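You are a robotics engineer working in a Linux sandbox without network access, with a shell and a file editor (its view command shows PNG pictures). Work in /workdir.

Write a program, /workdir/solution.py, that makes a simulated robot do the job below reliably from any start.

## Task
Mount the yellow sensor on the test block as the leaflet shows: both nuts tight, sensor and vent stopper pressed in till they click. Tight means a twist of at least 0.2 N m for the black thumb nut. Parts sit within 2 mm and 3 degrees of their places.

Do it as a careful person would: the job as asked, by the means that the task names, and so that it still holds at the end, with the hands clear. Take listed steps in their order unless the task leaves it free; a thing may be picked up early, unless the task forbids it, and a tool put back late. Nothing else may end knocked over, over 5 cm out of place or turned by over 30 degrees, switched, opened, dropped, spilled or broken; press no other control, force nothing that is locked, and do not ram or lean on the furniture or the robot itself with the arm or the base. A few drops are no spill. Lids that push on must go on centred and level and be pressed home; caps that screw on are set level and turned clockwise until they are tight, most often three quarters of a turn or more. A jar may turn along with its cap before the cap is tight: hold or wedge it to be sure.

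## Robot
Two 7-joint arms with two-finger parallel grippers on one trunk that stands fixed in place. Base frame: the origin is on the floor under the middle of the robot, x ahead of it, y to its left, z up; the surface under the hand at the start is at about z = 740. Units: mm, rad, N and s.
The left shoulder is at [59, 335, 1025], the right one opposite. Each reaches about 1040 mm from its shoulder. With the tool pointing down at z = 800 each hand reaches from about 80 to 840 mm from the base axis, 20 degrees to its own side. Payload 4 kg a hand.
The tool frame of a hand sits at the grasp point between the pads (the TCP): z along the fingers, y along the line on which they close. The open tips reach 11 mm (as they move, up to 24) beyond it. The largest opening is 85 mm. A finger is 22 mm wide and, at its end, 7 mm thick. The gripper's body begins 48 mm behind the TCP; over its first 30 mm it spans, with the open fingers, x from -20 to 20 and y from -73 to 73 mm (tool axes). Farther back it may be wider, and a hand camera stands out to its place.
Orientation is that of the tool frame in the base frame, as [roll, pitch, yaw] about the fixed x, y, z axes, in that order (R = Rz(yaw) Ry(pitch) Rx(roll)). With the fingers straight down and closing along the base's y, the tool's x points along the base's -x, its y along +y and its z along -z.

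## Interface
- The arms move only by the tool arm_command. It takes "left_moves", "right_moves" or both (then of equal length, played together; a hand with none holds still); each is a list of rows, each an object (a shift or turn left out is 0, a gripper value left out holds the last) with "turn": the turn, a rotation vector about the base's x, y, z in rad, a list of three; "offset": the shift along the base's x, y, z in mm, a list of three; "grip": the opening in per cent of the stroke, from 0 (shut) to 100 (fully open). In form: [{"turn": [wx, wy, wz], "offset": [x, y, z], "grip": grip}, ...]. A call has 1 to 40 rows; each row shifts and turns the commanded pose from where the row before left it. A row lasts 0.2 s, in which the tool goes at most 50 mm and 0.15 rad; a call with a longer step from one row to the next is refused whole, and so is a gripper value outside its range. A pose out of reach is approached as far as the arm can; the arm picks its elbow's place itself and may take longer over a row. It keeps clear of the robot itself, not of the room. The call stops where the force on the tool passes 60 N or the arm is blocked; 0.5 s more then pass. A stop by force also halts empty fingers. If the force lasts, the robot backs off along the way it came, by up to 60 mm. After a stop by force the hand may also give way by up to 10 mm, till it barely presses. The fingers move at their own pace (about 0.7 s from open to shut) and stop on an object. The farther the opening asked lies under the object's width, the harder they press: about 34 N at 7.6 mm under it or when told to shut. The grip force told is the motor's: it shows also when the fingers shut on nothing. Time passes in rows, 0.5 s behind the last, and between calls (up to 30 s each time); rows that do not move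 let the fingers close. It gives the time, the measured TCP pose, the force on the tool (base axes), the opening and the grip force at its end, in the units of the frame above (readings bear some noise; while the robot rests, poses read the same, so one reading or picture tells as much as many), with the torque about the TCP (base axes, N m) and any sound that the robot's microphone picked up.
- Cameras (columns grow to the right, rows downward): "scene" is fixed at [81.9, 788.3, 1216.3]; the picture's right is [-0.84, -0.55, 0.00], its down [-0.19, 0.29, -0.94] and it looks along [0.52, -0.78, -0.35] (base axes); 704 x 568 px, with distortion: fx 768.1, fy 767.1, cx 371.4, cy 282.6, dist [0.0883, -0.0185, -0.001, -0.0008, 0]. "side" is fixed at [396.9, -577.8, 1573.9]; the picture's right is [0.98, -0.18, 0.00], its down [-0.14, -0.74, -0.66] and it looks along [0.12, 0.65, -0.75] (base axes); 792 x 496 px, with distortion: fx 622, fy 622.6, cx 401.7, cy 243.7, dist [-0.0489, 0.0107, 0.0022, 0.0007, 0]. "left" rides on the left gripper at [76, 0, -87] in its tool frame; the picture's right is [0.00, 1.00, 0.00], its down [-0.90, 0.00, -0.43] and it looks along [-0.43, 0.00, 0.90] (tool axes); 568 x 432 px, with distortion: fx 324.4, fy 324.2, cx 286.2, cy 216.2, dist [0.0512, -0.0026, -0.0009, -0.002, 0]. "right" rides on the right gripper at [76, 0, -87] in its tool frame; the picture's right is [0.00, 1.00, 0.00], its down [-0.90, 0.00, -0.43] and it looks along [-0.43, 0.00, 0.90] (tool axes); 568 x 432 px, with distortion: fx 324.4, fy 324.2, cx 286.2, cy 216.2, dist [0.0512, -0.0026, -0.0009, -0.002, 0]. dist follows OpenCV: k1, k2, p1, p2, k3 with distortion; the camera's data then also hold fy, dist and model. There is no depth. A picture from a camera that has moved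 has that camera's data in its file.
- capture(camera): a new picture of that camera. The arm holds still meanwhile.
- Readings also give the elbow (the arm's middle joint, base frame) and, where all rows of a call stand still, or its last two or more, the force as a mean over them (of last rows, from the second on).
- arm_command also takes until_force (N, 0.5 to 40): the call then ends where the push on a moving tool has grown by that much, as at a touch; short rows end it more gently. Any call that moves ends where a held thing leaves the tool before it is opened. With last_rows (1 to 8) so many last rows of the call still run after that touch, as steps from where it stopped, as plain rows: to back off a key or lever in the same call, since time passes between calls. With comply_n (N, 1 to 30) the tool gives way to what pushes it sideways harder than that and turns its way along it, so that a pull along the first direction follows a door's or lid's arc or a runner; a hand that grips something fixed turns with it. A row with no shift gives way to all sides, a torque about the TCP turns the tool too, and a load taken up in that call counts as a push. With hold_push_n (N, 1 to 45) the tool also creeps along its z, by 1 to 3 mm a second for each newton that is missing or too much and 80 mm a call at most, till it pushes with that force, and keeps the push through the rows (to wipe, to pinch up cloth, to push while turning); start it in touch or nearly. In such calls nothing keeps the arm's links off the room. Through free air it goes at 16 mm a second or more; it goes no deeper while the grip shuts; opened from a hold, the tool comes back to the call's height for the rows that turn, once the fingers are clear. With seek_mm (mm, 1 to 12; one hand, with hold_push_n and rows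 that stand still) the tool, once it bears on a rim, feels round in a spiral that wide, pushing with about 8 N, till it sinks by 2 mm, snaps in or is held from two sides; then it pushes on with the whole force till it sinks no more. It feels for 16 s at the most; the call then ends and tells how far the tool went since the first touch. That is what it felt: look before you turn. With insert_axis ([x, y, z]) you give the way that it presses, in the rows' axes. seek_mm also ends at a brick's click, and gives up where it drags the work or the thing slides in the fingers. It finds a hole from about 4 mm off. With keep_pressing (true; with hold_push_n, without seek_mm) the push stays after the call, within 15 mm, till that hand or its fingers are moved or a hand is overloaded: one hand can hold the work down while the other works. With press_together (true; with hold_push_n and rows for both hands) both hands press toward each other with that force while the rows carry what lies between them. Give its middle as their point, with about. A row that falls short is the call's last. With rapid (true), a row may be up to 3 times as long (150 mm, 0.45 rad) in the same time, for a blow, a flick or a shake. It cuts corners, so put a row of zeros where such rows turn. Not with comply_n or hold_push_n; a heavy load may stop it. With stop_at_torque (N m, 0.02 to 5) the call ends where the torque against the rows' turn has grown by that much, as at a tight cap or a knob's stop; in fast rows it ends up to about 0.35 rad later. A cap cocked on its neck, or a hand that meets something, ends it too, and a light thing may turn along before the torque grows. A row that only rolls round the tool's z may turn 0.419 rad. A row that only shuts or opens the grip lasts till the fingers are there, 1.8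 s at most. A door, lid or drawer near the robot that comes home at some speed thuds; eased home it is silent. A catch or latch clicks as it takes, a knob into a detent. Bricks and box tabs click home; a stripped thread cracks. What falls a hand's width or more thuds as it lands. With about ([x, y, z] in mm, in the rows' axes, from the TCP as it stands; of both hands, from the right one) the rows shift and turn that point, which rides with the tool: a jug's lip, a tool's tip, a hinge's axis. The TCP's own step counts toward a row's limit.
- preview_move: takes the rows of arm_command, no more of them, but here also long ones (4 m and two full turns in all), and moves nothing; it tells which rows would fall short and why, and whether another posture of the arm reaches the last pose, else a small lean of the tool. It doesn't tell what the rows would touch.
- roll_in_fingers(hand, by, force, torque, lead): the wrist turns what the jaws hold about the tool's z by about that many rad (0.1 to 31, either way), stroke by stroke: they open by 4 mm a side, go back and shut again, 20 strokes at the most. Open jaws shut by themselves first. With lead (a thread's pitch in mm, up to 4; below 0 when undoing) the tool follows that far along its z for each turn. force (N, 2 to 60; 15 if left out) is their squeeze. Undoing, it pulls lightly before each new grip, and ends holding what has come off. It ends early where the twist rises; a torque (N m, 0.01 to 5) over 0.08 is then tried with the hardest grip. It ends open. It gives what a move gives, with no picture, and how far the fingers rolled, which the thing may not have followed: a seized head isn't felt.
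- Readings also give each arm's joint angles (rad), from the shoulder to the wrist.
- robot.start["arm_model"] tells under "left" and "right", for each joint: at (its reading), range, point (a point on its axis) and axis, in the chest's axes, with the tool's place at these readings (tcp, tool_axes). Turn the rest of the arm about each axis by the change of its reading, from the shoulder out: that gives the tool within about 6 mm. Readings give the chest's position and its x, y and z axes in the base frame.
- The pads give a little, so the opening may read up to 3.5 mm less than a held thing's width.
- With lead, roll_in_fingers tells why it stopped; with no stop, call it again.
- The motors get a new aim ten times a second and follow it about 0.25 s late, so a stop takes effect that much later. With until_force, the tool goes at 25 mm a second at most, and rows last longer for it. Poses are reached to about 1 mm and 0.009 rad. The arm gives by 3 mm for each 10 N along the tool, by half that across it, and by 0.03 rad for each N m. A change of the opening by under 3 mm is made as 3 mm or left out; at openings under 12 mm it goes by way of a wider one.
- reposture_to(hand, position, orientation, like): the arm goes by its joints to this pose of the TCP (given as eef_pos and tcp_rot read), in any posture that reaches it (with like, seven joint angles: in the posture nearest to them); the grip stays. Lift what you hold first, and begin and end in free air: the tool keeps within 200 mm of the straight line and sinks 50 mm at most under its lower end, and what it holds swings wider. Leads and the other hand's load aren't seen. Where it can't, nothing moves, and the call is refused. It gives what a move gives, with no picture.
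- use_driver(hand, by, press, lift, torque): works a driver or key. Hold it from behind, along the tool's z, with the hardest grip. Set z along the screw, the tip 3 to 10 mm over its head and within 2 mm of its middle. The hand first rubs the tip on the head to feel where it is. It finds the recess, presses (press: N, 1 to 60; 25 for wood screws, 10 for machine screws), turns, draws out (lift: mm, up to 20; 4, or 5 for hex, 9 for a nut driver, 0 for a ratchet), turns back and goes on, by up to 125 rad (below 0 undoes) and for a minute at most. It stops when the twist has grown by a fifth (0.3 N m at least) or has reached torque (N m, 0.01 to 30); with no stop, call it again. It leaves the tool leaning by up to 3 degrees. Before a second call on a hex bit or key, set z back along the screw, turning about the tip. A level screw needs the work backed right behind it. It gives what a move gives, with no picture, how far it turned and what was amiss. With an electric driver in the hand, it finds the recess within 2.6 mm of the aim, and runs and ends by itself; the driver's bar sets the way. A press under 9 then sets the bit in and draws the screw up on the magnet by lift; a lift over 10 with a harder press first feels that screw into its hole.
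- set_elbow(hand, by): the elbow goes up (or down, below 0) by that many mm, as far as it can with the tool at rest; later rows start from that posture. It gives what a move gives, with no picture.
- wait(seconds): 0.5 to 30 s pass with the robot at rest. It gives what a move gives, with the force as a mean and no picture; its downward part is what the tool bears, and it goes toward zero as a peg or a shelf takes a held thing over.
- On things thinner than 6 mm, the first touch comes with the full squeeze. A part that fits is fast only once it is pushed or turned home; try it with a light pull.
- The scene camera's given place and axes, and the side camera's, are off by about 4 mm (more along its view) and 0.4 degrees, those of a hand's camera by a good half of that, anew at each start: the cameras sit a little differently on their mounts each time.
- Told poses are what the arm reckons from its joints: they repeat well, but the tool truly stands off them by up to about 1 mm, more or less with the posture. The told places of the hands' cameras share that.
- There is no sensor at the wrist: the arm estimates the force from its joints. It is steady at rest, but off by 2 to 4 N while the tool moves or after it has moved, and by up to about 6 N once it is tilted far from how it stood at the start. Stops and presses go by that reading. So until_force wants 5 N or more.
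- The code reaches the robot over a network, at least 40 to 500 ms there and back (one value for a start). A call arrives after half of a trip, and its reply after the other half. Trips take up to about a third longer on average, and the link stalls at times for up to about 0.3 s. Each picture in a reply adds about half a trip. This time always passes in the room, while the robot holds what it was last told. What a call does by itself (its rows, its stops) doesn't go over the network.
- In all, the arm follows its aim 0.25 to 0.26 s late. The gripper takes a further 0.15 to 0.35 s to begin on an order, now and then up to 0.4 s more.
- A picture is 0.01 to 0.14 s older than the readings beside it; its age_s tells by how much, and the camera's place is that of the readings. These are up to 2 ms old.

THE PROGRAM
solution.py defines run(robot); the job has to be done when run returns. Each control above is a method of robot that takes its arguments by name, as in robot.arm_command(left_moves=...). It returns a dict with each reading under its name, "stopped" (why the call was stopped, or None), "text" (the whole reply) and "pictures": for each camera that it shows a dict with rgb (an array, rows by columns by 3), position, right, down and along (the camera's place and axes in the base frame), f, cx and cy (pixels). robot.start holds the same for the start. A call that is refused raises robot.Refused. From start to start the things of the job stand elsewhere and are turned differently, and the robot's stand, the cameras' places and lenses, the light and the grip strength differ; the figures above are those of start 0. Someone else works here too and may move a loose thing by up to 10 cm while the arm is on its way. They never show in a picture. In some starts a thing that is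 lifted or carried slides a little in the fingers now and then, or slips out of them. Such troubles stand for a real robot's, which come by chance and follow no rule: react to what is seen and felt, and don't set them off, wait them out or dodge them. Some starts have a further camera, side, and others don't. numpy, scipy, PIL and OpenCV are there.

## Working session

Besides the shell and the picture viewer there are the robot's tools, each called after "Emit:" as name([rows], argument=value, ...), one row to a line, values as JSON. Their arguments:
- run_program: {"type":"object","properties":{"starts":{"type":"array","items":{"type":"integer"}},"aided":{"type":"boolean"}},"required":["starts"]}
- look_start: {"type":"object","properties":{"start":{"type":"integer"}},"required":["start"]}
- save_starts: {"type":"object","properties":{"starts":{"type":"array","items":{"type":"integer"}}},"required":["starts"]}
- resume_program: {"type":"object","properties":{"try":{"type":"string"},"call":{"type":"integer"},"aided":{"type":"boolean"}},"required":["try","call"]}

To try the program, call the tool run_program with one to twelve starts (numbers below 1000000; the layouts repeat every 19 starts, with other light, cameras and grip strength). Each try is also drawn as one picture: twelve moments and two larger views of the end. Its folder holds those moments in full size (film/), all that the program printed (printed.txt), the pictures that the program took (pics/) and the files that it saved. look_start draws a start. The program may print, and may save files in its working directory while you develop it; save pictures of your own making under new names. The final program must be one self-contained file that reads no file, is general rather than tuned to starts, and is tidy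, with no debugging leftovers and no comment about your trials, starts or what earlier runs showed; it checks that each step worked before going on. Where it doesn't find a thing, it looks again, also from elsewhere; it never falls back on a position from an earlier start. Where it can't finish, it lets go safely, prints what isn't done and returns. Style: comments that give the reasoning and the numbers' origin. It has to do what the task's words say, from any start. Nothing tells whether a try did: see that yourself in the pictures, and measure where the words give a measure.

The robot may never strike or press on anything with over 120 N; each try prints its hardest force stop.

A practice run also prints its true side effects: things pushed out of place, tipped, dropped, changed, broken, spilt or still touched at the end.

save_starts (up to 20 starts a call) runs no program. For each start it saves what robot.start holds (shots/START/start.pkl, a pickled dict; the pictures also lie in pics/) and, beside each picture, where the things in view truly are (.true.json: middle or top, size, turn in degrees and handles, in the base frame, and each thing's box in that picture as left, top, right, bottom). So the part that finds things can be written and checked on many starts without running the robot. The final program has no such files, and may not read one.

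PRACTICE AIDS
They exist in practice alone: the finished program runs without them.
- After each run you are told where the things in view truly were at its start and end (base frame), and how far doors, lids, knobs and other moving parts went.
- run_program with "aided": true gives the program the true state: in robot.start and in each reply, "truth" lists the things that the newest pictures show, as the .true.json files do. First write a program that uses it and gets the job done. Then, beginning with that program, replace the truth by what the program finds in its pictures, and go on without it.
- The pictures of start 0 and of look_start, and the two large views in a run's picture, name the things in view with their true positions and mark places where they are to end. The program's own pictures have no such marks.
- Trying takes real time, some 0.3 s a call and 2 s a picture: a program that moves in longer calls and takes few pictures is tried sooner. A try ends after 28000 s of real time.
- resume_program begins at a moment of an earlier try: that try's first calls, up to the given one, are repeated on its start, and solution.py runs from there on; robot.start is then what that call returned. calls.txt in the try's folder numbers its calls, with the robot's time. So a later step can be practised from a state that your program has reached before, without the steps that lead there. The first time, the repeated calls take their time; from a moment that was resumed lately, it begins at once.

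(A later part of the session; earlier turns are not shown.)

Emit:
run_program(starts=[43,44,45,46,47,48])

```text
start 43: the program ran to its end; ended at 1057 s after 459 calls; force stops 0; side effects: none; picture: runs/052_start43/film.png
truly, at the start (base frame, mm): centring ring middle [624.0, 202.0, 745.0], turned -79.0 degrees; adapter flange middle [776.0, 19.0, 755.0], turned -10.0 degrees; claw clamp middle [740.0, -74.0, 749.0], turned -138.0 degrees; claw clamp middle [531.0, 32.0, 749.0], turned 2.0 degrees; black thumb nut middle [525.0, -162.0, 748.0], turned -97.0 degrees; black thumb nut middle [624.0, -293.0, 748.0], turned -17.0 degrees; yellow sensor middle [785.0, 267.0, 756.0], turned 168.0 degrees; vent stopper middle [692.0, 283.0, 749.0], turned -176.0 degrees
truly, at the end (base frame, mm): centring ring middle [630.0, 30.0, 776.0], turned -94.0 degrees; adapter flange middle [631.0, 30.0, 793.0], turned 50.0 degrees; claw clamp middle [630.0, -7.0, 783.0], turned -90.0 degrees; claw clamp middle [630.0, 66.0, 783.0], turned 89.0 degrees; black thumb nut middle [630.0, 72.0, 800.0], turned -100.0 degrees; black thumb nut middle [630.0, -12.0, 800.0], turned -43.0 degrees; yellow sensor middle [631.0, 30.0, 832.0], turned -145.0 degrees; vent stopper middle [630.0, -62.0, 776.0], turned -142.0 degrees; silver end plate middle [480.0, -660.0, 755.0], turned -90.0 degrees; red scrap tray middle [660.0, 510.0, 754.0], turned -90.0 degrees; black middle plate middle [480.0, -780.0, 745.0], turned -90.0 degrees

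start 44: the program ran to its end; ended at 1167 s after 475 calls; force stops 0; side effects: none; picture: runs/052_start44/film.png
truly, at the start (base frame, mm): centring ring middle [520.0, 89.0, 745.0], turned 36.0 degrees; adapter flange middle [725.0, 244.0, 755.0], turned -59.0 degrees; claw clamp middle [737.0, -81.0, 749.0], turned -116.0 degrees; claw clamp middle [766.0, -157.0, 749.0], turned -99.0 degrees; black thumb nut middle [511.0, -179.0, 748.0], turned 112.0 degrees; black thumb nut middle [729.0, -215.0, 748.0], turned 132.0 degrees; yellow sensor middle [537.0, 167.0, 756.0], turned 8.0 degrees; vent stopper middle [766.0, 2.0, 749.0], turned -83.0 degrees; sensor stand middle [770.0, 90.0, 751.0], turned -90.0 degrees; red scrap tray middle [660.0, 460.0, 754.0], turned -90.0 degrees
truly, at the end (base frame, mm): centring ring middle [630.0, -20.0, 776.0], turned 18.0 degrees; adapter flange middle [630.0, -20.0, 793.0], turned -84.0 degrees; claw clamp middle [629.0, 17.0, 783.0], turned 90.0 degrees; claw clamp middle [630.0, -55.0, 783.0], turned -90.0 degrees; black thumb nut middle [630.0, 22.0, 800.0], turned 107.0 degrees; black thumb nut middle [630.0, -62.0, 800.0], turned 98.0 degrees; yellow sensor middle [630.0, -20.0, 832.0], turned -135.0 degrees; vent stopper middle [630.0, -112.0, 776.0], turned -144.0 degrees; silver end plate middle [480.0, -710.0, 755.0], turned -90.0 degrees; red scrap tray middle [660.0, 460.0, 754.0], turned -90.0 degrees

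start 45: the program ran to its end; ended at 1035 s after 406 calls; force stops 0; side effects: none; picture: runs/052_start45/film.png
truly, at the start (base frame, mm): centring ring middle [590.0, 167.0, 745.0], turned 175.0 degrees; adapter flange middle [480.0, 67.0, 755.0], turned -51.0 degrees; claw clamp middle [431.0, -180.0, 749.0], turned 63.0 degrees; claw clamp middle [378.0, -332.0, 749.0], turned 10.0 degrees; black thumb nut middle [666.0, -169.0, 748.0], turned 77.0 degrees; black thumb nut middle [621.0, -348.0, 748.0], turned -4.0 degrees; yellow sensor middle [674.0, 98.0, 756.0], turned -125.0 degrees; vent stopper middle [789.0, -98.0, 749.0], turned -174.0 degrees
truly, at the end (base frame, mm): adapter flange middle [580.0, -120.0, 793.0], turned -81.0 degrees; claw clamp middle [580.0, -84.0, 783.0], turned 90.0 degrees; claw clamp middle [580.0, -156.0, 783.0], turned -90.0 degrees; black thumb nut middle [580.0, -78.0, 800.0], turned 46.0 degrees; black thumb nut middle [580.0, -162.0, 800.0], turned -13.0 degrees; yellow sensor middle [580.0, -120.0, 832.0], turned 76.0 degrees; vent stopper middle [580.0, -212.0, 776.0], turned -165.0 degrees; silver end plate middle [430.0, -810.0, 755.0], turned -90.0 degrees

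start 46: the program ran to its end; ended at 1069 s after 445 calls; force stops 0; side effects: none; picture: runs/052_start46/film.png
truly, at the start (base frame, mm): centring ring middle [633.0, 76.0, 745.0], turned -32.0 degrees; adapter flange middle [392.0, -75.0, 755.0], turned 51.0 degrees; claw clamp middle [586.0, -263.0, 749.0], turned 163.0 degrees; claw clamp middle [633.0, -351.0, 749.0], turned -137.0 degrees; black thumb nut middle [698.0, -104.0, 748.0], turned 37.0 degrees; black thumb nut middle [733.0, -263.0, 748.0], turned 70.0 degrees; yellow sensor middle [538.0, 179.0, 756.0], turned -121.0 degrees; vent stopper middle [680.0, 182.0, 749.0], turned -11.0 degrees; sensor stand middle [720.0, 40.0, 751.0], turned -90.0 degrees; red scrap tray middle [610.0, 410.0, 754.0], turned -90.0 degrees
truly, at the end (base frame, mm): centring ring middle [580.0, -70.0, 776.0], turned -47.0 degrees; adapter flange middle [580.0, -71.0, 793.0], turned 71.0 degrees; claw clamp middle [580.0, -34.0, 783.0], turned 90.0 degrees; claw clamp middle [581.0, -106.0, 783.0], turned -90.0 degrees; black thumb nut middle [580.0, -28.0, 800.0], turned 2.0 degrees; black thumb nut middle [580.0, -112.0, 800.0], turned 55.0 degrees; yellow sensor middle [580.0, -71.0, 832.0], turned 60.0 degrees; vent stopper middle [580.0, -162.0, 776.0], turned -139.0 degrees; red scrap tray middle [610.0, 410.0, 754.0], turned -90.0 degrees; silver end plate middle [430.0, -760.0, 755.0], turned -90.0 degrees; new filter element middle [600.0, 770.0, 768.0], turned -90.0 degrees

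start 47: the program ran to its end; ended at 1048 s after 413 calls; force stops 0; side effects: none; picture: runs/052_start47/film.png
truly, at the start (base frame, mm): centring ring middle [434.0, 8.0, 745.0], turned -13.0 degrees; adapter flange middle [745.0, -23.0, 755.0], turned -127.0 degrees; claw clamp middle [594.0, -148.0, 749.0], turned -4.0 degrees; claw clamp middle [481.0, -153.0, 749.0], turned -120.0 degrees; black thumb nut middle [715.0, -188.0, 748.0], turned 1.0 degrees; black thumb nut middle [684.0, -120.0, 748.0], turned 122.0 degrees; yellow sensor middle [814.0, 275.0, 756.0], turned -110.0 degrees; vent stopper middle [461.0, 200.0, 749.0], turned 49.0 degrees; sensor stand middle [720.0, 140.0, 751.0], turned -90.0 degrees; red scrap tray middle [610.0, 510.0, 754.0], turned -90.0 degrees
truly, at the end (base frame, mm): centring ring middle [580.0, 30.0, 776.0], turned 0.0 degrees; adapter flange middle [580.0, 30.0, 793.0], turned -60.0 degrees; claw clamp middle [580.0, 66.0, 783.0], turned 90.0 degrees; claw clamp middle [580.0, -7.0, 783.0], turned -90.0 degrees; black thumb nut middle [580.0, -12.0, 800.0], turned -22.0 degrees; black thumb nut middle [580.0, 72.0, 800.0], turned 119.0 degrees; yellow sensor middle [580.0, 30.0, 832.0], turned 71.0 degrees; vent stopper middle [580.0, -62.0, 776.0], turned -135.0 degrees; silver end plate middle [430.0, -660.0, 755.0], turned -90.0 degrees; red scrap tray middle [610.0, 510.0, 754.0], turned -90.0 degrees; black middle plate middle [430.0, -780.0, 745.0], turned -90.0 degrees; thin stator middle [530.0, -780.0, 749.0], turned -90.0 degrees

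start 48: the program ran to its end; ended at 1028 s after 385 calls; force stops 0; side effects: none; picture: runs/052_start48/film.png
truly, at the start (base frame, mm): centring ring middle [434.0, -46.0, 745.0], turned -161.0 degrees; adapter flange middle [461.0, 231.0, 755.0], turned -172.0 degrees; claw clamp middle [454.0, 52.0, 749.0], turned 65.0 degrees; claw clamp middle [705.0, 90.0, 749.0], turned 150.0 degrees; black thumb nut middle [451.0, 120.0, 748.0], turned -122.0 degrees; black thumb nut middle [731.0, -153.0, 748.0], turned -98.0 degrees; yellow sensor middle [574.0, 240.0, 756.0], turned 74.0 degrees; vent stopper middle [647.0, 160.0, 749.0], turned -166.0 degrees; red scrap tray middle [610.0, 510.0, 754.0], turned -90.0 degrees; sensor stand middle [693.0, 216.0, 751.0], turned -97.0 degrees
truly, at the end (base frame, mm): centring ring middle [580.0, 30.0, 776.0], turned -148.0 degrees; adapter flange middle [580.0, 30.0, 793.0], turned 174.0 degrees; claw clamp middle [580.0, -6.0, 783.0], turned -90.0 degrees; claw clamp middle [579.0, 66.0, 783.0], turned 90.0 degrees; black thumb nut middle [580.0, 72.0, 800.0], turned -157.0 degrees; black thumb nut middle [580.0, -12.0, 800.0], turned -129.0 degrees; yellow sensor middle [580.0, 30.0, 832.0], turned -119.0 degrees; vent stopper middle [580.0, -62.0, 776.0], turned -162.0 degrees; silver end plate middle [430.0, -660.0, 755.0], turned -90.0 degrees; red scrap tray middle [610.0, 510.0, 754.0], turned -90.0 degrees; black middle plate middle [430.0, -780.0, 745.0], turned -90.0 degrees; thin stator middle [530.0, -780.0, 749.0], turned -90.0 degrees
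```

```bash
cd /workdir; for s in 43 44 45 46 47 48; do echo "== $s"; cat runs/052_start$s/printed.txt; done; ls runs/052_start44/film; wc -l runs/052_start44/calls.txt
```

```text
== 43
== 44
== 45
== 46
== 47
== 48
00_0s.png
01_44s.png
02_75s.png
03_129s.png
04_193s.png
05_273s.png
06_341s.png
07_476s.png
08_677s.png
09_887s.png
10_999s.png
11_1167s.png
475 runs/052_start44/calls.txt
```

View /workdir/runs/052_start44/film.png

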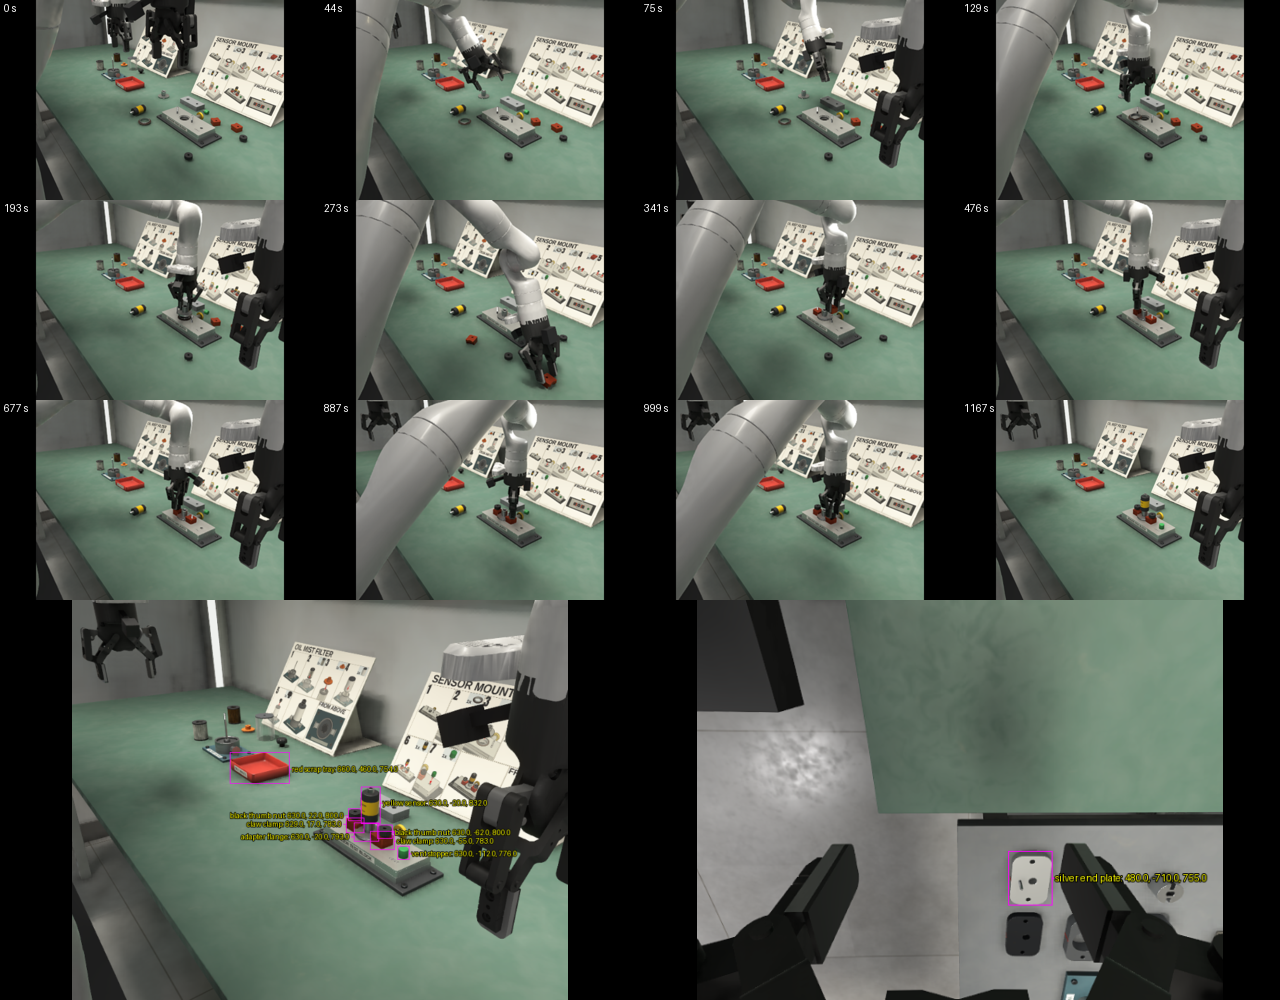

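Emit:
run_program(starts=[49,50,51,52,53,54,55,56,57,58,59,60])

```text
start 49: the program ran to its end; ended at 1017 s after 417 calls; force stops 0; side effects: none; picture: runs/053_start49/film.png
truly, at the start (base frame, mm): centring ring middle [431.0, 70.0, 745.0], turned 172.0 degrees; adapter flange middle [533.0, 308.0, 755.0], turned -131.0 degrees; claw clamp middle [376.0, -128.0, 749.0], turned 61.0 degrees; claw clamp middle [575.0, -195.0, 749.0], turned -109.0 degrees; black thumb nut middle [596.0, 193.0, 748.0], turned 38.0 degrees; black thumb nut middle [707.0, -216.0, 748.0], turned -127.0 degrees; yellow sensor middle [731.0, -49.0, 756.0], turned -38.0 degrees; vent stopper middle [714.0, 216.0, 749.0], turned 133.0 degrees; sensor stand middle [720.0, 140.0, 751.0], turned -90.0 degrees; red scrap tray middle [610.0, 510.0, 754.0], turned -90.0 degrees
truly, at the end (base frame, mm): centring ring middle [580.0, 30.0, 776.0], turned 172.0 degrees; adapter flange middle [579.0, 30.0, 793.0], turned -162.0 degrees; claw clamp middle [581.0, -6.0, 783.0], turned -90.0 degrees; claw clamp middle [580.0, 66.0, 783.0], turned 90.0 degrees; black thumb nut middle [580.0, 72.0, 800.0], turned -10.0 degrees; black thumb nut middle [580.0, -12.0, 800.0], turned -163.0 degrees; yellow sensor middle [579.0, 30.0, 832.0], turned 79.0 degrees; vent stopper middle [580.0, -62.0, 776.0], turned -150.0 degrees; silver end plate middle [430.0, -660.0, 755.0], turned -90.0 degrees; red scrap tray middle [610.0, 510.0, 754.0], turned -90.0 degrees; black middle plate middle [430.0, -780.0, 745.0], turned -90.0 degrees; thin stator middle [530.0, -780.0, 749.0], turned -90.0 degrees

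start 50: the program ran to its end; ended at 1151 s after 441 calls; force stops 0; side effects: none; picture: runs/053_start50/film.png
truly, at the start (base frame, mm): centring ring middle [690.0, 370.0, 745.0], turned -87.0 degrees; adapter flange middle [518.0, 356.0, 755.0], turned -83.0 degrees; claw clamp middle [429.0, 22.0, 749.0], turned -112.0 degrees; claw clamp middle [807.0, -197.0, 749.0], turned 107.0 degrees; black thumb nut middle [593.0, -108.0, 748.0], turned -7.0 degrees; black thumb nut middle [468.0, -60.0, 748.0], turned -85.0 degrees; yellow sensor middle [421.0, 229.0, 756.0], turned 167.0 degrees; vent stopper middle [658.0, -31.0, 749.0], turned -95.0 degrees; sensor stand middle [720.0, 190.0, 751.0], turned -90.0 degrees
truly, at the end (base frame, mm): centring ring middle [580.0, 80.0, 776.0], turned -120.0 degrees; adapter flange middle [581.0, 80.0, 793.0], turned -113.0 degrees; claw clamp middle [580.0, 116.0, 783.0], turned 90.0 degrees; claw clamp middle [581.0, 44.0, 783.0], turned -90.0 degrees; black thumb nut middle [580.0, 122.0, 800.0], turned -26.0 degrees; black thumb nut middle [580.0, 38.0, 800.0], turned -105.0 degrees; yellow sensor middle [581.0, 80.0, 832.0], turned -150.0 degrees; vent stopper middle [580.0, -12.0, 776.0], turned -145.0 degrees; silver end plate middle [430.0, -610.0, 755.0], turned -90.0 degrees; red scrap tray middle [610.0, 560.0, 754.0], turned -90.0 degrees; black middle plate middle [430.0, -730.0, 745.0], turned -90.0 degrees; thin stator middle [530.0, -730.0, 749.0], turned -90.0 degrees; thick stator middle [630.0, -730.0, 753.0], turned -90.0 degrees

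start 51: the program ran to its end; ended at 1100 s after 410 calls; force stops 0; side effects: none; picture: runs/053_start51/film.png
truly, at the start (base frame, mm): centring ring middle [485.0, -38.0, 745.0], turned -113.0 degrees; adapter flange middle [592.0, 153.0, 755.0], turned -120.0 degrees; claw clamp middle [683.0, -302.0, 749.0], turned -113.0 degrees; claw clamp middle [784.0, -278.0, 749.0], turned 86.0 degrees; black thumb nut middle [712.0, -143.0, 748.0], turned -58.0 degrees; black thumb nut middle [564.0, -246.0, 748.0], turned 179.0 degrees; yellow sensor middle [663.0, 251.0, 756.0], turned -74.0 degrees; vent stopper middle [717.0, 1.0, 749.0], turned 62.0 degrees; sensor stand middle [770.0, 90.0, 751.0], turned -90.0 degrees
truly, at the end (base frame, mm): centring ring middle [630.0, -20.0, 776.0], turned -130.0 degrees; adapter flange middle [631.0, -20.0, 793.0], turned -133.0 degrees; claw clamp middle [630.0, 16.0, 783.0], turned 91.0 degrees; claw clamp middle [630.0, -56.0, 783.0], turned -90.0 degrees; black thumb nut middle [630.0, 22.0, 800.0], turned -55.0 degrees; black thumb nut middle [630.0, -62.0, 800.0], turned 160.0 degrees; yellow sensor middle [631.0, -20.0, 832.0], turned 79.0 degrees; vent stopper middle [630.0, -112.0, 776.0], turned -125.0 degrees; silver end plate middle [480.0, -710.0, 755.0], turned -90.0 degrees; red scrap tray middle [660.0, 460.0, 754.0], turned -90.0 degrees

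start 52: the program ran to its end; ended at 1017 s after 410 calls; force stops 0; side effects: none; picture: runs/053_start52/film.png
truly, at the start (base frame, mm): centring ring middle [453.0, 97.0, 745.0], turned 58.0 degrees; adapter flange middle [562.0, 121.0, 755.0], turned 115.0 degrees; claw clamp middle [696.0, -91.0, 749.0], turned -168.0 degrees; claw clamp middle [699.0, -272.0, 749.0], turned 121.0 degrees; black thumb nut middle [598.0, -332.0, 748.0], turned 177.0 degrees; black thumb nut middle [473.0, -156.0, 748.0], turned 112.0 degrees; yellow sensor middle [660.0, 241.0, 756.0], turned 103.0 degrees; vent stopper middle [713.0, 145.0, 749.0], turned 142.0 degrees
truly, at the end (base frame, mm): centring ring middle [580.0, -70.0, 776.0], turned 45.0 degrees; adapter flange middle [580.0, -69.0, 793.0], turned 101.0 degrees; claw clamp middle [580.0, -34.0, 783.0], turned 90.0 degrees; claw clamp middle [580.0, -105.0, 783.0], turned -90.0 degrees; black thumb nut middle [580.0, -112.0, 800.0], turned 166.0 degrees; black thumb nut middle [580.0, -28.0, 800.0], turned 78.0 degrees; yellow sensor middle [580.0, -69.0, 832.0], turned -67.0 degrees; vent stopper middle [580.0, -162.0, 776.0], turned -160.0 degrees; red scrap tray middle [610.0, 410.0, 754.0], turned -90.0 degrees; silver end plate middle [430.0, -760.0, 755.0], turned -90.0 degrees; new filter element middle [600.0, 770.0, 768.0], turned -90.0 degrees

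start 53: the program ran to its end; ended at 1153 s after 399 calls; force stops 0; side effects: none; picture: runs/053_start53/film.png
truly, at the start (base frame, mm): centring ring middle [647.0, 285.0, 745.0], turned -179.0 degrees; adapter flange middle [444.0, 201.0, 755.0], turned -32.0 degrees; claw clamp middle [665.0, -251.0, 749.0], turned -63.0 degrees; claw clamp middle [538.0, -171.0, 749.0], turned 142.0 degrees; black thumb nut middle [484.0, 26.0, 748.0], turned -23.0 degrees; black thumb nut middle [675.0, -62.0, 748.0], turned 67.0 degrees; yellow sensor middle [507.0, 373.0, 756.0], turned -66.0 degrees; vent stopper middle [447.0, 95.0, 749.0], turned -153.0 degrees; red scrap tray middle [610.0, 560.0, 754.0], turned -90.0 degrees; sensor stand middle [720.0, 190.0, 751.0], turned -90.0 degrees
truly, at the end (base frame, mm): centring ring middle [580.0, 80.0, 776.0], turned 166.0 degrees; adapter flange middle [580.0, 79.0, 793.0], turned -62.0 degrees; claw clamp middle [580.0, 44.0, 783.0], turned -90.0 degrees; claw clamp middle [580.0, 116.0, 783.0], turned 90.0 degrees; black thumb nut middle [580.0, 122.0, 800.0], turned -48.0 degrees; black thumb nut middle [580.0, 38.0, 800.0], turned 23.0 degrees; yellow sensor middle [580.0, 79.0, 832.0], turned 75.0 degrees; vent stopper middle [580.0, -12.0, 776.0], turned -137.0 degrees; silver end plate middle [430.0, -610.0, 755.0], turned -90.0 degrees; red scrap tray middle [610.0, 560.0, 754.0], turned -90.0 degrees; black middle plate middle [430.0, -730.0, 745.0], turned -90.0 degrees; thin stator middle [530.0, -730.0, 749.0], turned -90.0 degrees; thick stator middle [630.0, -730.0, 753.0], turned -90.0 degrees

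start 54: the program ran to its end; ended at 1012 s after 354 calls; force stops 0; side effects: none; picture: runs/053_start54/film.png
truly, at the start (base frame, mm): centring ring middle [688.0, 396.0, 745.0], turned -123.0 degrees; adapter flange middle [687.0, 70.0, 755.0], turned 89.0 degrees; claw clamp middle [672.0, -293.0, 749.0], turned -73.0 degrees; claw clamp middle [468.0, -232.0, 749.0], turned 26.0 degrees; black thumb nut middle [657.0, -214.0, 748.0], turned -21.0 degrees; black thumb nut middle [678.0, -113.0, 748.0], turned 174.0 degrees; yellow sensor middle [376.0, 277.0, 756.0], turned -17.0 degrees; vent stopper middle [518.0, 174.0, 749.0], turned -113.0 degrees
truly, at the end (base frame, mm): centring ring middle [580.0, 80.0, 776.0], turned -155.0 degrees; adapter flange middle [580.0, 79.0, 793.0], turned 89.0 degrees; claw clamp middle [580.0, 44.0, 783.0], turned -90.0 degrees; claw clamp middle [580.0, 116.0, 783.0], turned 90.0 degrees; black thumb nut middle [580.0, 38.0, 800.0], turned -40.0 degrees; black thumb nut middle [580.0, 122.0, 800.0], turned 155.0 degrees; yellow sensor middle [580.0, 79.0, 832.0], turned 76.0 degrees; vent stopper middle [518.0, 174.0, 749.0], turned -113.0 degrees; silver end plate middle [430.0, -610.0, 755.0], turned -90.0 degrees; red scrap tray middle [610.0, 560.0, 754.0], turned -90.0 degrees; black middle plate middle [430.0, -730.0, 745.0], turned -90.0 degrees; thin stator middle [530.0, -730.0, 749.0], turned -90.0 degrees; thick stator middle [630.0, -730.0, 753.0], turned -90.0 degrees
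Stopped: the vent stopper lies where no hand can take it. Not mounted: vent stopper

start 55: the program ran to its end; ended at 1082 s after 469 calls; force stops 0; side effects: none; picture: runs/053_start55/film.png
truly, at the start (base frame, mm): centring ring middle [593.0, 219.0, 745.0], turned -100.0 degrees; adapter flange middle [798.0, 46.0, 755.0], turned 118.0 degrees; claw clamp middle [739.0, 263.0, 749.0], turned -173.0 degrees; claw clamp middle [604.0, -260.0, 749.0], turned -78.0 degrees; black thumb nut middle [663.0, -116.0, 748.0], turned 106.0 degrees; black thumb nut middle [652.0, -218.0, 748.0], turned -90.0 degrees; yellow sensor middle [560.0, 2.0, 756.0], turned -138.0 degrees; vent stopper middle [610.0, 352.0, 749.0], turned 44.0 degrees
truly, at the end (base frame, mm): centring ring middle [680.0, 80.0, 776.0], turned -130.0 degrees; adapter flange middle [680.0, 80.0, 793.0], turned 92.0 degrees; claw clamp middle [679.0, 116.0, 783.0], turned 90.0 degrees; claw clamp middle [680.0, 44.0, 783.0], turned -90.0 degrees; black thumb nut middle [680.0, 122.0, 800.0], turned 101.0 degrees; black thumb nut middle [680.0, 38.0, 800.0], turned -111.0 degrees; yellow sensor middle [680.0, 80.0, 832.0], turned 90.0 degrees; vent stopper middle [680.0, -12.0, 776.0], turned -151.0 degrees; silver end plate middle [530.0, -610.0, 755.0], turned -90.0 degrees; black middle plate middle [530.0, -730.0, 745.0], turned -90.0 degrees; red scrap tray middle [710.0, 560.0, 754.0], turned -90.0 degrees; thin stator middle [630.0, -730.0, 749.0], turned -90.0 degrees

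start 56: the program ran to its end; ended at 1223 s after 517 calls; force stops 0; side effects: none; picture: runs/053_start56/film.png
truly, at the start (base frame, mm): centring ring middle [507.0, 184.0, 745.0], turned -169.0 degrees; adapter flange middle [628.0, 283.0, 755.0], turned -115.0 degrees; claw clamp middle [564.0, -190.0, 749.0], turned 48.0 degrees; claw clamp middle [658.0, -223.0, 749.0], turned -175.0 degrees; black thumb nut middle [736.0, -180.0, 748.0], turned -61.0 degrees; black thumb nut middle [625.0, -139.0, 748.0], turned 180.0 degrees; yellow sensor middle [472.0, 69.0, 756.0], turned 5.0 degrees; vent stopper middle [672.0, -97.0, 749.0], turned 108.0 degrees; sensor stand middle [770.0, 190.0, 751.0], turned -90.0 degrees
truly, at the end (base frame, mm): centring ring middle [630.0, 80.0, 776.0], turned -169.0 degrees; adapter flange middle [631.0, 80.0, 793.0], turned -145.0 degrees; claw clamp middle [630.0, 116.0, 783.0], turned 90.0 degrees; claw clamp middle [630.0, 44.0, 783.0], turned -90.0 degrees; black thumb nut middle [630.0, 38.0, 800.0], turned -129.0 degrees; black thumb nut middle [630.0, 122.0, 800.0], turned 152.0 degrees; yellow sensor middle [631.0, 80.0, 832.0], turned 152.0 degrees; vent stopper middle [630.0, -12.0, 776.0], turned -85.0 degrees; silver end plate middle [480.0, -610.0, 755.0], turned -90.0 degrees; black middle plate middle [480.0, -730.0, 745.0], turned -90.0 degrees; red scrap tray middle [660.0, 560.0, 754.0], turned -90.0 degrees; thin stator middle [580.0, -730.0, 749.0], turned -90.0 degrees

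start 57: the program ran to its end; ended at 1013 s after 431 calls; force stops 0; side effects: none; picture: runs/053_start57/film.png
truly, at the start (base frame, mm): centring ring middle [493.0, 49.0, 745.0], turned -60.0 degrees; adapter flange middle [673.0, 326.0, 755.0], turned -147.0 degrees; claw clamp middle [418.0, -34.0, 749.0], turned -99.0 degrees; claw clamp middle [766.0, 4.0, 749.0], turned -40.0 degrees; black thumb nut middle [754.0, -143.0, 748.0], turned 97.0 degrees; black thumb nut middle [771.0, -255.0, 748.0], turned -82.0 degrees; yellow sensor middle [504.0, 150.0, 756.0], turned -67.0 degrees; vent stopper middle [519.0, 213.0, 749.0], turned -120.0 degrees; sensor stand middle [770.0, 240.0, 751.0], turned -90.0 degrees
truly, at the end (base frame, mm): centring ring middle [630.0, 130.0, 776.0], turned -45.0 degrees; adapter flange middle [630.0, 129.0, 793.0], turned -163.0 degrees; claw clamp middle [630.0, 94.0, 783.0], turned -90.0 degrees; claw clamp middle [630.0, 165.0, 783.0], turned 90.0 degrees; black thumb nut middle [630.0, 172.0, 800.0], turned 132.0 degrees; black thumb nut middle [630.0, 88.0, 800.0], turned -129.0 degrees; yellow sensor middle [630.0, 129.0, 832.0], turned 80.0 degrees; vent stopper middle [630.0, 38.0, 776.0], turned -136.0 degrees; silver end plate middle [480.0, -560.0, 755.0], turned -90.0 degrees; black middle plate middle [480.0, -680.0, 745.0], turned -90.0 degrees; thin stator middle [580.0, -680.0, 749.0], turned -90.0 degrees; red scrap tray middle [660.0, 610.0, 754.0], turned -90.0 degrees; thick stator middle [680.0, -680.0, 753.0], turned -90.0 degrees

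start 58: the program ran to its end; ended at 1147 s after 438 calls; force stops 0; side effects: none; picture: runs/053_start58/film.png
truly, at the start (base frame, mm): centring ring middle [598.0, 299.0, 745.0], turned 165.0 degrees; adapter flange middle [521.0, 110.0, 755.0], turned 71.0 degrees; claw clamp middle [790.0, -56.0, 749.0], turned 123.0 degrees; claw clamp middle [536.0, -226.0, 749.0], turned -44.0 degrees; black thumb nut middle [544.0, 19.0, 748.0], turned 21.0 degrees; black thumb nut middle [704.0, -222.0, 748.0], turned -175.0 degrees; yellow sensor middle [684.0, 323.0, 756.0], turned 61.0 degrees; vent stopper middle [674.0, 360.0, 749.0], turned 86.0 degrees; red scrap tray middle [660.0, 560.0, 754.0], turned -90.0 degrees; sensor stand middle [770.0, 190.0, 751.0], turned -90.0 degrees
truly, at the end (base frame, mm): centring ring middle [630.0, 80.0, 776.0], turned 148.0 degrees; adapter flange middle [630.0, 80.0, 793.0], turned 72.0 degrees; claw clamp middle [630.0, 116.0, 783.0], turned 90.0 degrees; claw clamp middle [630.0, 45.0, 783.0], turned -90.0 degrees; black thumb nut middle [630.0, 122.0, 800.0], turned 5.0 degrees; black thumb nut middle [630.0, 38.0, 800.0], turned -176.0 degrees; yellow sensor middle [630.0, 80.0, 832.0], turned -32.0 degrees; vent stopper middle [630.0, -12.0, 776.0], turned -18.0 degrees; silver end plate middle [480.0, -610.0, 755.0], turned -90.0 degrees; black middle plate middle [480.0, -730.0, 745.0], turned -90.0 degrees; red scrap tray middle [660.0, 560.0, 754.0], turned -90.0 degrees; thin stator middle [580.0, -730.0, 749.0], turned -90.0 degrees

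start 59: the program ran to its end; ended at 978 s after 396 calls; force stops 0; side effects: none; picture: runs/053_start59/film.png
truly, at the start (base frame, mm): centring ring middle [723.0, -15.0, 745.0], turned -35.0 degrees; adapter flange middle [453.0, -29.0, 755.0], turned -57.0 degrees; claw clamp middle [709.0, -98.0, 749.0], turned -29.0 degrees; claw clamp middle [534.0, -284.0, 749.0], turned 49.0 degrees; black thumb nut middle [604.0, -330.0, 748.0], turned 143.0 degrees; black thumb nut middle [716.0, -164.0, 748.0], turned 144.0 degrees; yellow sensor middle [620.0, 230.0, 756.0], turned -82.0 degrees; vent stopper middle [521.0, 266.0, 749.0], turned -129.0 degrees; sensor stand middle [720.0, 90.0, 751.0], turned -90.0 degrees
truly, at the end (base frame, mm): centring ring middle [580.0, -20.0, 776.0], turned -47.0 degrees; adapter flange middle [580.0, -20.0, 793.0], turned -41.0 degrees; claw clamp middle [579.0, 16.0, 783.0], turned 90.0 degrees; claw clamp middle [580.0, -56.0, 783.0], turned -90.0 degrees; black thumb nut middle [580.0, -62.0, 800.0], turned 134.0 degrees; black thumb nut middle [580.0, 22.0, 800.0], turned 125.0 degrees; yellow sensor middle [580.0, -20.0, 832.0], turned 60.0 degrees; vent stopper middle [580.0, -112.0, 776.0], turned -152.0 degrees; red scrap tray middle [610.0, 460.0, 754.0], turned -90.0 degrees; silver end plate middle [430.0, -710.0, 755.0], turned -90.0 degrees; black middle plate middle [430.0, -830.0, 745.0], turned -90.0 degrees

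start 60: the program ran to its end; ended at 1047 s after 381 calls; force stops 0; side effects: none; picture: runs/053_start60/film.png
truly, at the start (base frame, mm): centring ring middle [606.0, 397.0, 745.0], turned 62.0 degrees; adapter flange middle [386.0, 175.0, 755.0], turned -159.0 degrees; claw clamp middle [672.0, 48.0, 749.0], turned -107.0 degrees; claw clamp middle [716.0, -115.0, 749.0], turned -169.0 degrees; black thumb nut middle [462.0, 58.0, 748.0], turned 178.0 degrees; black thumb nut middle [656.0, -128.0, 748.0], turned 30.0 degrees; yellow sensor middle [605.0, 282.0, 756.0], turned -169.0 degrees; vent stopper middle [453.0, 357.0, 749.0], turned -61.0 degrees; red scrap tray middle [610.0, 610.0, 754.0], turned -90.0 degrees; sensor stand middle [720.0, 240.0, 751.0], turned -90.0 degrees
truly, at the end (base frame, mm): centring ring middle [580.0, 130.0, 776.0], turned 61.0 degrees; adapter flange middle [580.0, 131.0, 793.0], turned -145.0 degrees; claw clamp middle [580.0, 166.0, 783.0], turned 90.0 degrees; claw clamp middle [580.0, 94.0, 783.0], turned -90.0 degrees; black thumb nut middle [580.0, 172.0, 800.0], turned 172.0 degrees; black thumb nut middle [580.0, 88.0, 800.0], turned -5.0 degrees; yellow sensor middle [580.0, 131.0, 832.0], turned -74.0 degrees; vent stopper middle [580.0, 38.0, 776.0], turned -124.0 degrees; silver end plate middle [430.0, -560.0, 755.0], turned -90.0 degrees; black middle plate middle [430.0, -680.0, 745.0], turned -90.0 degrees; thin stator middle [530.0, -680.0, 749.0], turned -90.0 degrees; red scrap tray middle [610.0, 610.0, 754.0], turned -90.0 degrees; thick stator middle [630.0, -680.0, 753.0], turned -90.0 degrees
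```

```bash
cd /workdir; ls runs/053_start54/pics | tail -12; cat t_plan2.py; cat lib.py; cat mont.py
```

```text
364_right.json
364_right.png
369_left.json
369_left.png
372_left.json
372_left.png
382_left.json
382_left.png
393_left.json
393_left.png
402_left.json
402_left.png
__name__='x'; exec(open('t_plan.py').read())
def desc(p): return f"{p.hand.side[0]} c{p.cost:.1f} h{p.hold.cost:.1f} w{p.hold.width} lean {np.degrees([norm(yaw_and_lean(q)[1]) for q in (p.pick,p.place)]).round()} gap {b.clearance(p.hand,p.pick,p.hold.points,[t for t in b.loose+b.fixed(p.hand) if t is not p.thing]):.1f} strain {p.hand.strain(p.pick):.2f} {p.hand.strain(p.place):.2f} at {p.thing.middle[:2].round()} stage {p.stage and (p.stage.middle[:2].round(),p.stage.way.handlings)}"
for s in (4,6,13,16):
    b=bench(s)
    for st in STEPS[:-1]:
        c=[t for t in b.loose if t.shape is st.shape]
        if c: b.loose.remove(c[0])
        b.mounted.append(Thing(st.shape,st.seat))
    th=[t for t in b.loose if t.shape is STOPPER][0]
    for k in range(3):
        p=b.plan(th,STEPS[-1].seat); print(s,desc(p))
        if not p.stage: break
        th.pose=p.stage.pose
rng=np.random.default_rng(0)
for i,st in enumerate(STEPS):
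  if i in (3,5): continue
  for w in st.shape.ways[1:]:
    out=[];t0=time.time()
    for s,where in ((0,'t'),(2,'t'),(7,'t'),(0,'b'),(2,'b')):
        b=bench(s)
        for q in STEPS[:i]:
            c=[t for t in b.loose if t.shape is q.shape]
            if c: b.loose.remove(c[0])
            b.mounted.append(Thing(q.shape,q.seat))
        b.loose.remove([t for t in b.loose if t.shape is st.shape][0])
        for _ in range(500):
            xy=b.block.middle[:2]+(rng.uniform(-120,120,2) if where=='t' else rng.uniform(-1,1,2)*(28,90))
            th=st.shape.resting(xy,rng.uniform(0,6.3),740 if where=='t' else 774,w)
            if min(o.distance(th.cloud).min() for o in b.loose+b.fixed(b.hands[0]))>-0.1: break
        b.loose.append(th); out.append(chain(b,th,shifted(st.seat,st.proud*UP)))
    print(st.shape.name,w.axes[2],' | '.join(out),f'{time.time()-t0:.0f}s')
exec(open('/workdir/p1_model.py').read()+open('/workdir/p2_vision.py').read()+open('/workdir/p3_hand.py').read())
import pickle,json,sys,time,glob
cv2.setNumThreads(1)
np.set_printoptions(suppress=True,precision=2,linewidth=170)
def unpack(r):
    r=dict(r); r['pictures']={c:dict(p,rgb=cv2.imdecode(p['rgb'],1)) for c,p in r.get('pictures',{}).items()}; return r
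def load(run): return pickle.load(open(f'/workdir/runs/{run}/log.pkl','rb'))
def draw(v,things,sc=3,crop=None,gamma=0.7,others=()):
    im=(255*(v.rgb[...,::-1]/255)**gamma).astype(np.uint8)
    im=cv2.resize(im,None,fx=sc,fy=sc,interpolation=cv2.INTER_CUBIC)
    for t in things:
        w=v.visible_wires(t,others)
        if len(w)==0: continue
        for p in v.project(v.outline(w,t.pose)[0]):
            cv2.circle(im,(int((p[0]+.5)*sc),int((p[1]+.5)*sc)),1,(255,0,255),-1)
    if crop: im=im[crop[1]*sc:crop[3]*sc,crop[0]*sc:crop[2]*sc]
    return im
import sys, cv2, numpy as np
# usage: mont.py out cols scale files...
out, cols, sc = sys.argv[1], int(sys.argv[2]), float(sys.argv[3])
ims=[]
for f in sys.argv[4:]:
    crop=None
    if ':' in f:
        f,c=f.split(':'); crop=list(map(int,c.split(',')))
    im=cv2.imread(f)
    if crop: im=im[crop[1]:crop[3],crop[0]:crop[2]]
    im=cv2.resize(im,None,fx=sc,fy=sc,interpolation=cv2.INTER_CUBIC if sc>1 else cv2.INTER_AREA)
    cv2.putText(im,'/'.join(f.split('/')[-3:]).replace('/pics','').replace('.png',''),(4,14),0,0.45,(0,255,255),1)
    ims.append(im)
H=max(i.shape[0] for i in ims); W=max(i.shape[1] for i in ims)
rows=(len(ims)+cols-1)//cols
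M=np.zeros((rows*H,cols*W,3),np.uint8)
for k,i in enumerate(ims): M[k//cols*H:k//cols*H+i.shape[0],k%cols*W:k%cols*W+i.shape[1]]=i
cv2.imwrite(out,M)
```

```bash
cd /workdir; cat t_plan.py; ls runs/053_start54/pics/*.png | head -3; python3 mont.py v/a.png 3 0.9 runs/053_start54/pics/00[0-9]*_left.png runs/053_start54/pics/0[01][0-9]_left.png runs/053_start54/pics/402_left.png 2>&1 | tail -1; ls runs/053_start54/pics/*.png | wc -l;  ls runs/053_start54/pics/ | grep png | head -20 | tr '\n' ' '
```

```text
exec(open('lib.py').read()); exec(open('p4_bench.py').read()); exec(open('p5_job.py').read())
from truth_all import truth
def say(*a): print(*a)
N={'centring ring':RING,'adapter flange':FLANGE,'claw clamp':CLAMP,'black thumb nut':NUT,'yellow sensor':SENSOR,'vent stopper':STOPPER,'sensor stand':STAND}
ST={1:(770,190),5:(770,140),10:(695,215),12:(720,190),15:(720,190),16:(720,190),17:(815,194),18:(770,190)}
def bench(s):
    class R: start=pickle.load(open(f'shots/{s}/start.pkl','rb'))
    b=Job(R); T=[t for t in truth(s) if t['name'] in N]
    if s in ST and not any(t['name']=='sensor stand' for t in T): T.append(dict(name='sensor stand',centre=[*ST[s],0],yaw=-90))
    for t in T:
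        sh=N[t['name']]; yaw=np.radians(t['yaw']+(180 if sh is CLAMP else 90 if sh is STAND else 0)); c=np.array(t['centre'][:2],float)
        if sh.lying: c+=(5 if sh is SENSOR else 6)*np.array([np.cos(yaw),np.sin(yaw)])
        b.loose.append(sh.resting(c,yaw,740))
        if sh is STAND: b.block=Thing(BLOCK,frame(np.eye(3),(*(c-(140,125)),774)))
    for h in b.hands: h.block=b.block
    P=np.dstack([MAP,np.full(MAP.shape[:2],745)])
    b.bare=(b.block.distance(P)>0)&(MAP[...,0]>300)&(np.abs(MAP[...,1])<450)
    return b
def chain(b,th,seat):
    o=''
    for k in range(4):
        p=b.plan(th,seat)
        if not p: return o+'NONE'
        o+=f'{p.hand.side[0]}{p.cost:.1f}'
        if not p.stage: return o
        th.pose=p.stage.pose; o+='>'
    return o+'LOOP'
if __name__=='__main__':
  for s in map(int,sys.argv[1:]):
    b=bench(s); out=[];t0=time.time()
    for st in STEPS:
        c=[t for t in b.loose if t.shape is st.shape]
        if c:
            th=c[0]; out.append(st.shape.name.split()[1][:3]+':'+chain(b,th,shifted(st.seat,st.proud*UP))); b.loose.remove(th)
        b.mounted.append(Thing(st.shape,st.seat))
    print(s,f'{time.time()-t0:.0f}s',' '.join(out))
runs/053_start54/pics/000_left.png
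runs/053_start54/pics/000_right.png
runs/053_start54/pics/000_scene.png
51
000_left.png 000_right.png 000_scene.png 000_side.png 006_left.png 010_left.png 013_left.png 020_right.png 024_right.png 027_right.png 031_right.png 035_right.png 039_right.png 042_right.png 049_left.png 054_left.png 057_left.png 062_left.png 066_left.png 077_left.png 
```

Emit:
look_start(start=54)

```text
time_s: 0.0
left_eef_pos: [411.7, 205.3, 1087.7]
left_tcp_rot: [-3.141, 0.0, -3.142]
left_contact_force: [0.0, 0.0, 0.0]
left_wrist_torque: [0.0, 0.0, 0.0]
left_width: 85.1
left_grasp_force: 0.0
left_joint angles: [-0.185, 0.197, -0.644, 1.546, 0.119, 1.436, 2.677]
left_elbow: [136.1, 350.9, 1437.9]
right_eef_pos: [445.8, -110.6, 1046.2]
right_tcp_rot: [-3.141, 0.0, -3.14]
right_contact_force: [0.0, 0.0, 0.0]
right_wrist_torque: [0.0, 0.0, 0.0]
right_width: 85.1
right_grasp_force: 0.0
right_joint angles: [0.131, 0.387, -0.567, 1.44, 0.208, 1.374, 2.436]
right_elbow: [215.0, -316.0, 1415.9]
chest position: [-0.0, 0.0, 1024.9]
chest axes: [[1.0, 0.0, 0.0], [0.0, 1.0, 0.0], [0.0, 0.0, 1.0]]
pictures: runs/054_start54/pics/000_scene.png, runs/054_start54/pics/000_right.png, runs/054_start54/pics/000_left.png, runs/054_start54/pics/000_side.png
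```

```bash
cd /workdir; python3 mont.py v/a.png 2 1.0 runs/053_start54/pics/000_left.png runs/053_start54/pics/013_left.png runs/053_start54/pics/382_left.png runs/053_start54/pics/402_left.png
```

```text
(no output)
```

View /workdir/v/a.png

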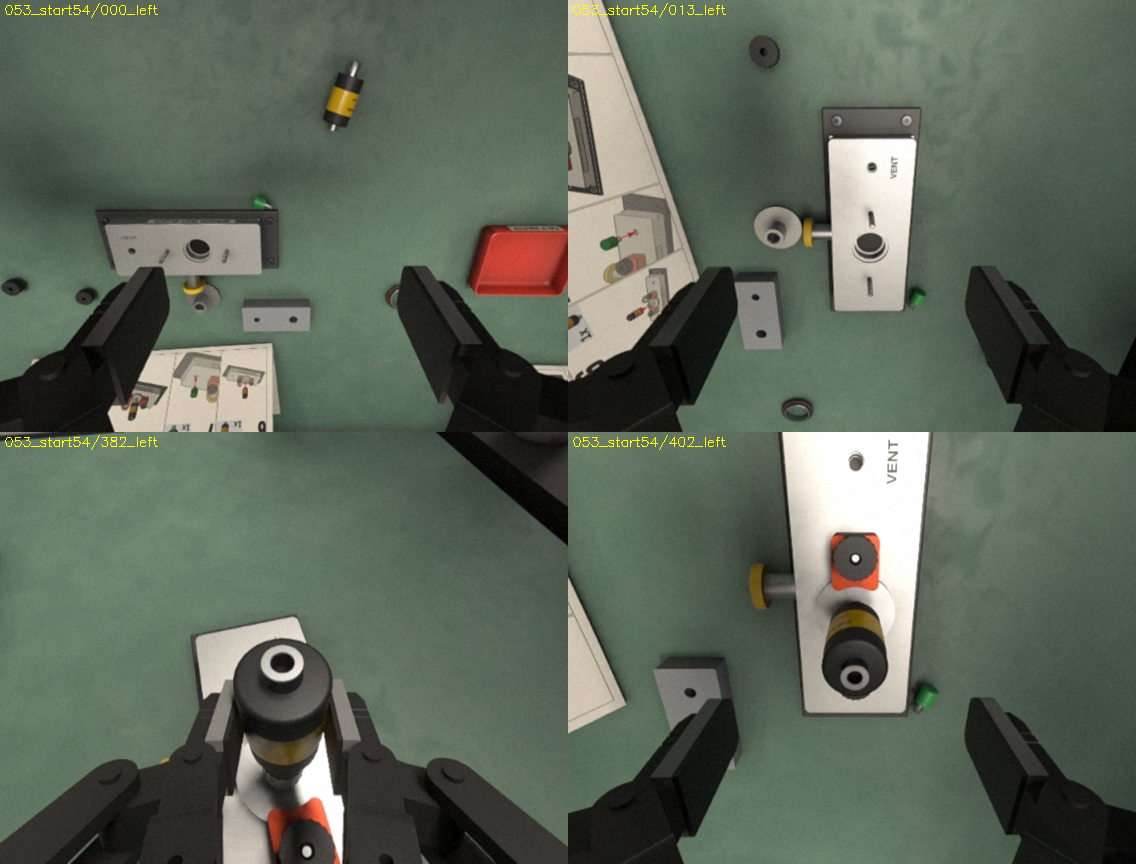

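Emit:
save_starts(starts=[1000,1001,1002,1003,1004,1005,1006,1007,1008,1009,1010,1011,1012,1013,1014,1015,1016,1017,1018,1019])

```text
shots/1000: start.pkl, pics/000_scene.true.json, pics/000_right.true.json, pics/000_left.true.json, pics/000_side.true.json
shots/1001: start.pkl, pics/000_scene.true.json, pics/000_right.true.json, pics/000_left.true.json, pics/000_side.true.json
shots/1002: start.pkl, pics/000_scene.true.json, pics/000_right.true.json, pics/000_left.true.json, pics/000_side.true.json
shots/1003: start.pkl, pics/000_scene.true.json, pics/000_right.true.json, pics/000_left.true.json, pics/000_side.true.json
shots/1004: start.pkl, pics/000_scene.true.json, pics/000_right.true.json, pics/000_left.true.json, pics/000_side.true.json
shots/1005: start.pkl, pics/000_scene.true.json, pics/000_right.true.json, pics/000_left.true.json, pics/000_side.true.json
shots/1006: start.pkl, pics/000_scene.true.json, pics/000_right.true.json, pics/000_left.true.json, pics/000_side.true.json
shots/1007: start.pkl, pics/000_scene.true.json, pics/000_right.true.json, pics/000_left.true.json, pics/000_side.true.json
shots/1008: start.pkl, pics/000_scene.true.json, pics/000_right.true.json, pics/000_left.true.json, pics/000_side.true.json
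shots/1009: start.pkl, pics/000_scene.true.json, pics/000_right.true.json, pics/000_left.true.json, pics/000_side.true.json
shots/1010: start.pkl, pics/000_scene.true.json, pics/000_right.true.json, pics/000_left.true.json, pics/000_side.true.json
shots/1011: start.pkl, pics/000_scene.true.json, pics/000_right.true.json, pics/000_left.true.json, pics/000_side.true.json
shots/1012: start.pkl, pics/000_scene.true.json, pics/000_right.true.json, pics/000_left.true.json, pics/000_side.true.json
shots/1013: start.pkl, pics/000_scene.true.json, pics/000_right.true.json, pics/000_left.true.json, pics/000_side.true.json
shots/1014: start.pkl, pics/000_scene.true.json, pics/000_right.true.json, pics/000_left.true.json, pics/000_side.true.json
shots/1015: start.pkl, pics/000_scene.true.json, pics/000_right.true.json, pics/000_left.true.json, pics/000_side.true.json
shots/1016: start.pkl, pics/000_scene.true.json, pics/000_right.true.json, pics/000_left.true.json, pics/000_side.true.json
shots/1017: start.pkl, pics/000_scene.true.json, pics/000_right.true.json, pics/000_left.true.json, pics/000_side.true.json
shots/1018: start.pkl, pics/000_scene.true.json, pics/000_right.true.json, pics/000_left.true.json, pics/000_side.true.json
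shots/1019: start.pkl, pics/000_scene.true.json, pics/000_right.true.json, pics/000_left.true.json, pics/000_side.true.json
```

```bash
cd /workdir; cat truth_all.py; ls shots | tr '\n' ' '
```

```text
import json,glob
def truth(s):
    out=[]
    for f in glob.glob(f'shots/{s}/pics/*.true.json'):
        for t in json.load(open(f))['things']:
            if not any(o['name']==t['name'] and o['centre']==t['centre'] for o in out): out.append(t)
    return out
if __name__=='__main__':
    for s in range(19):
        T=sorted(truth(s),key=lambda t:t['name'])
        print(s,' '.join(f"{t['name'].split()[-1][:4]}({t['centre'][0]:.0f},{t['centre'][1]:.0f},{t['yaw']:.0f})" for t in T))
0 1 10 1000 1001 1002 1003 1004 1005 1006 1007 1008 1009 1010 1011 1012 1013 1014 1015 1016 1017 1018 1019 11 12 13 14 15 16 17 18 2 3 4 5 6 7 8 9 
```

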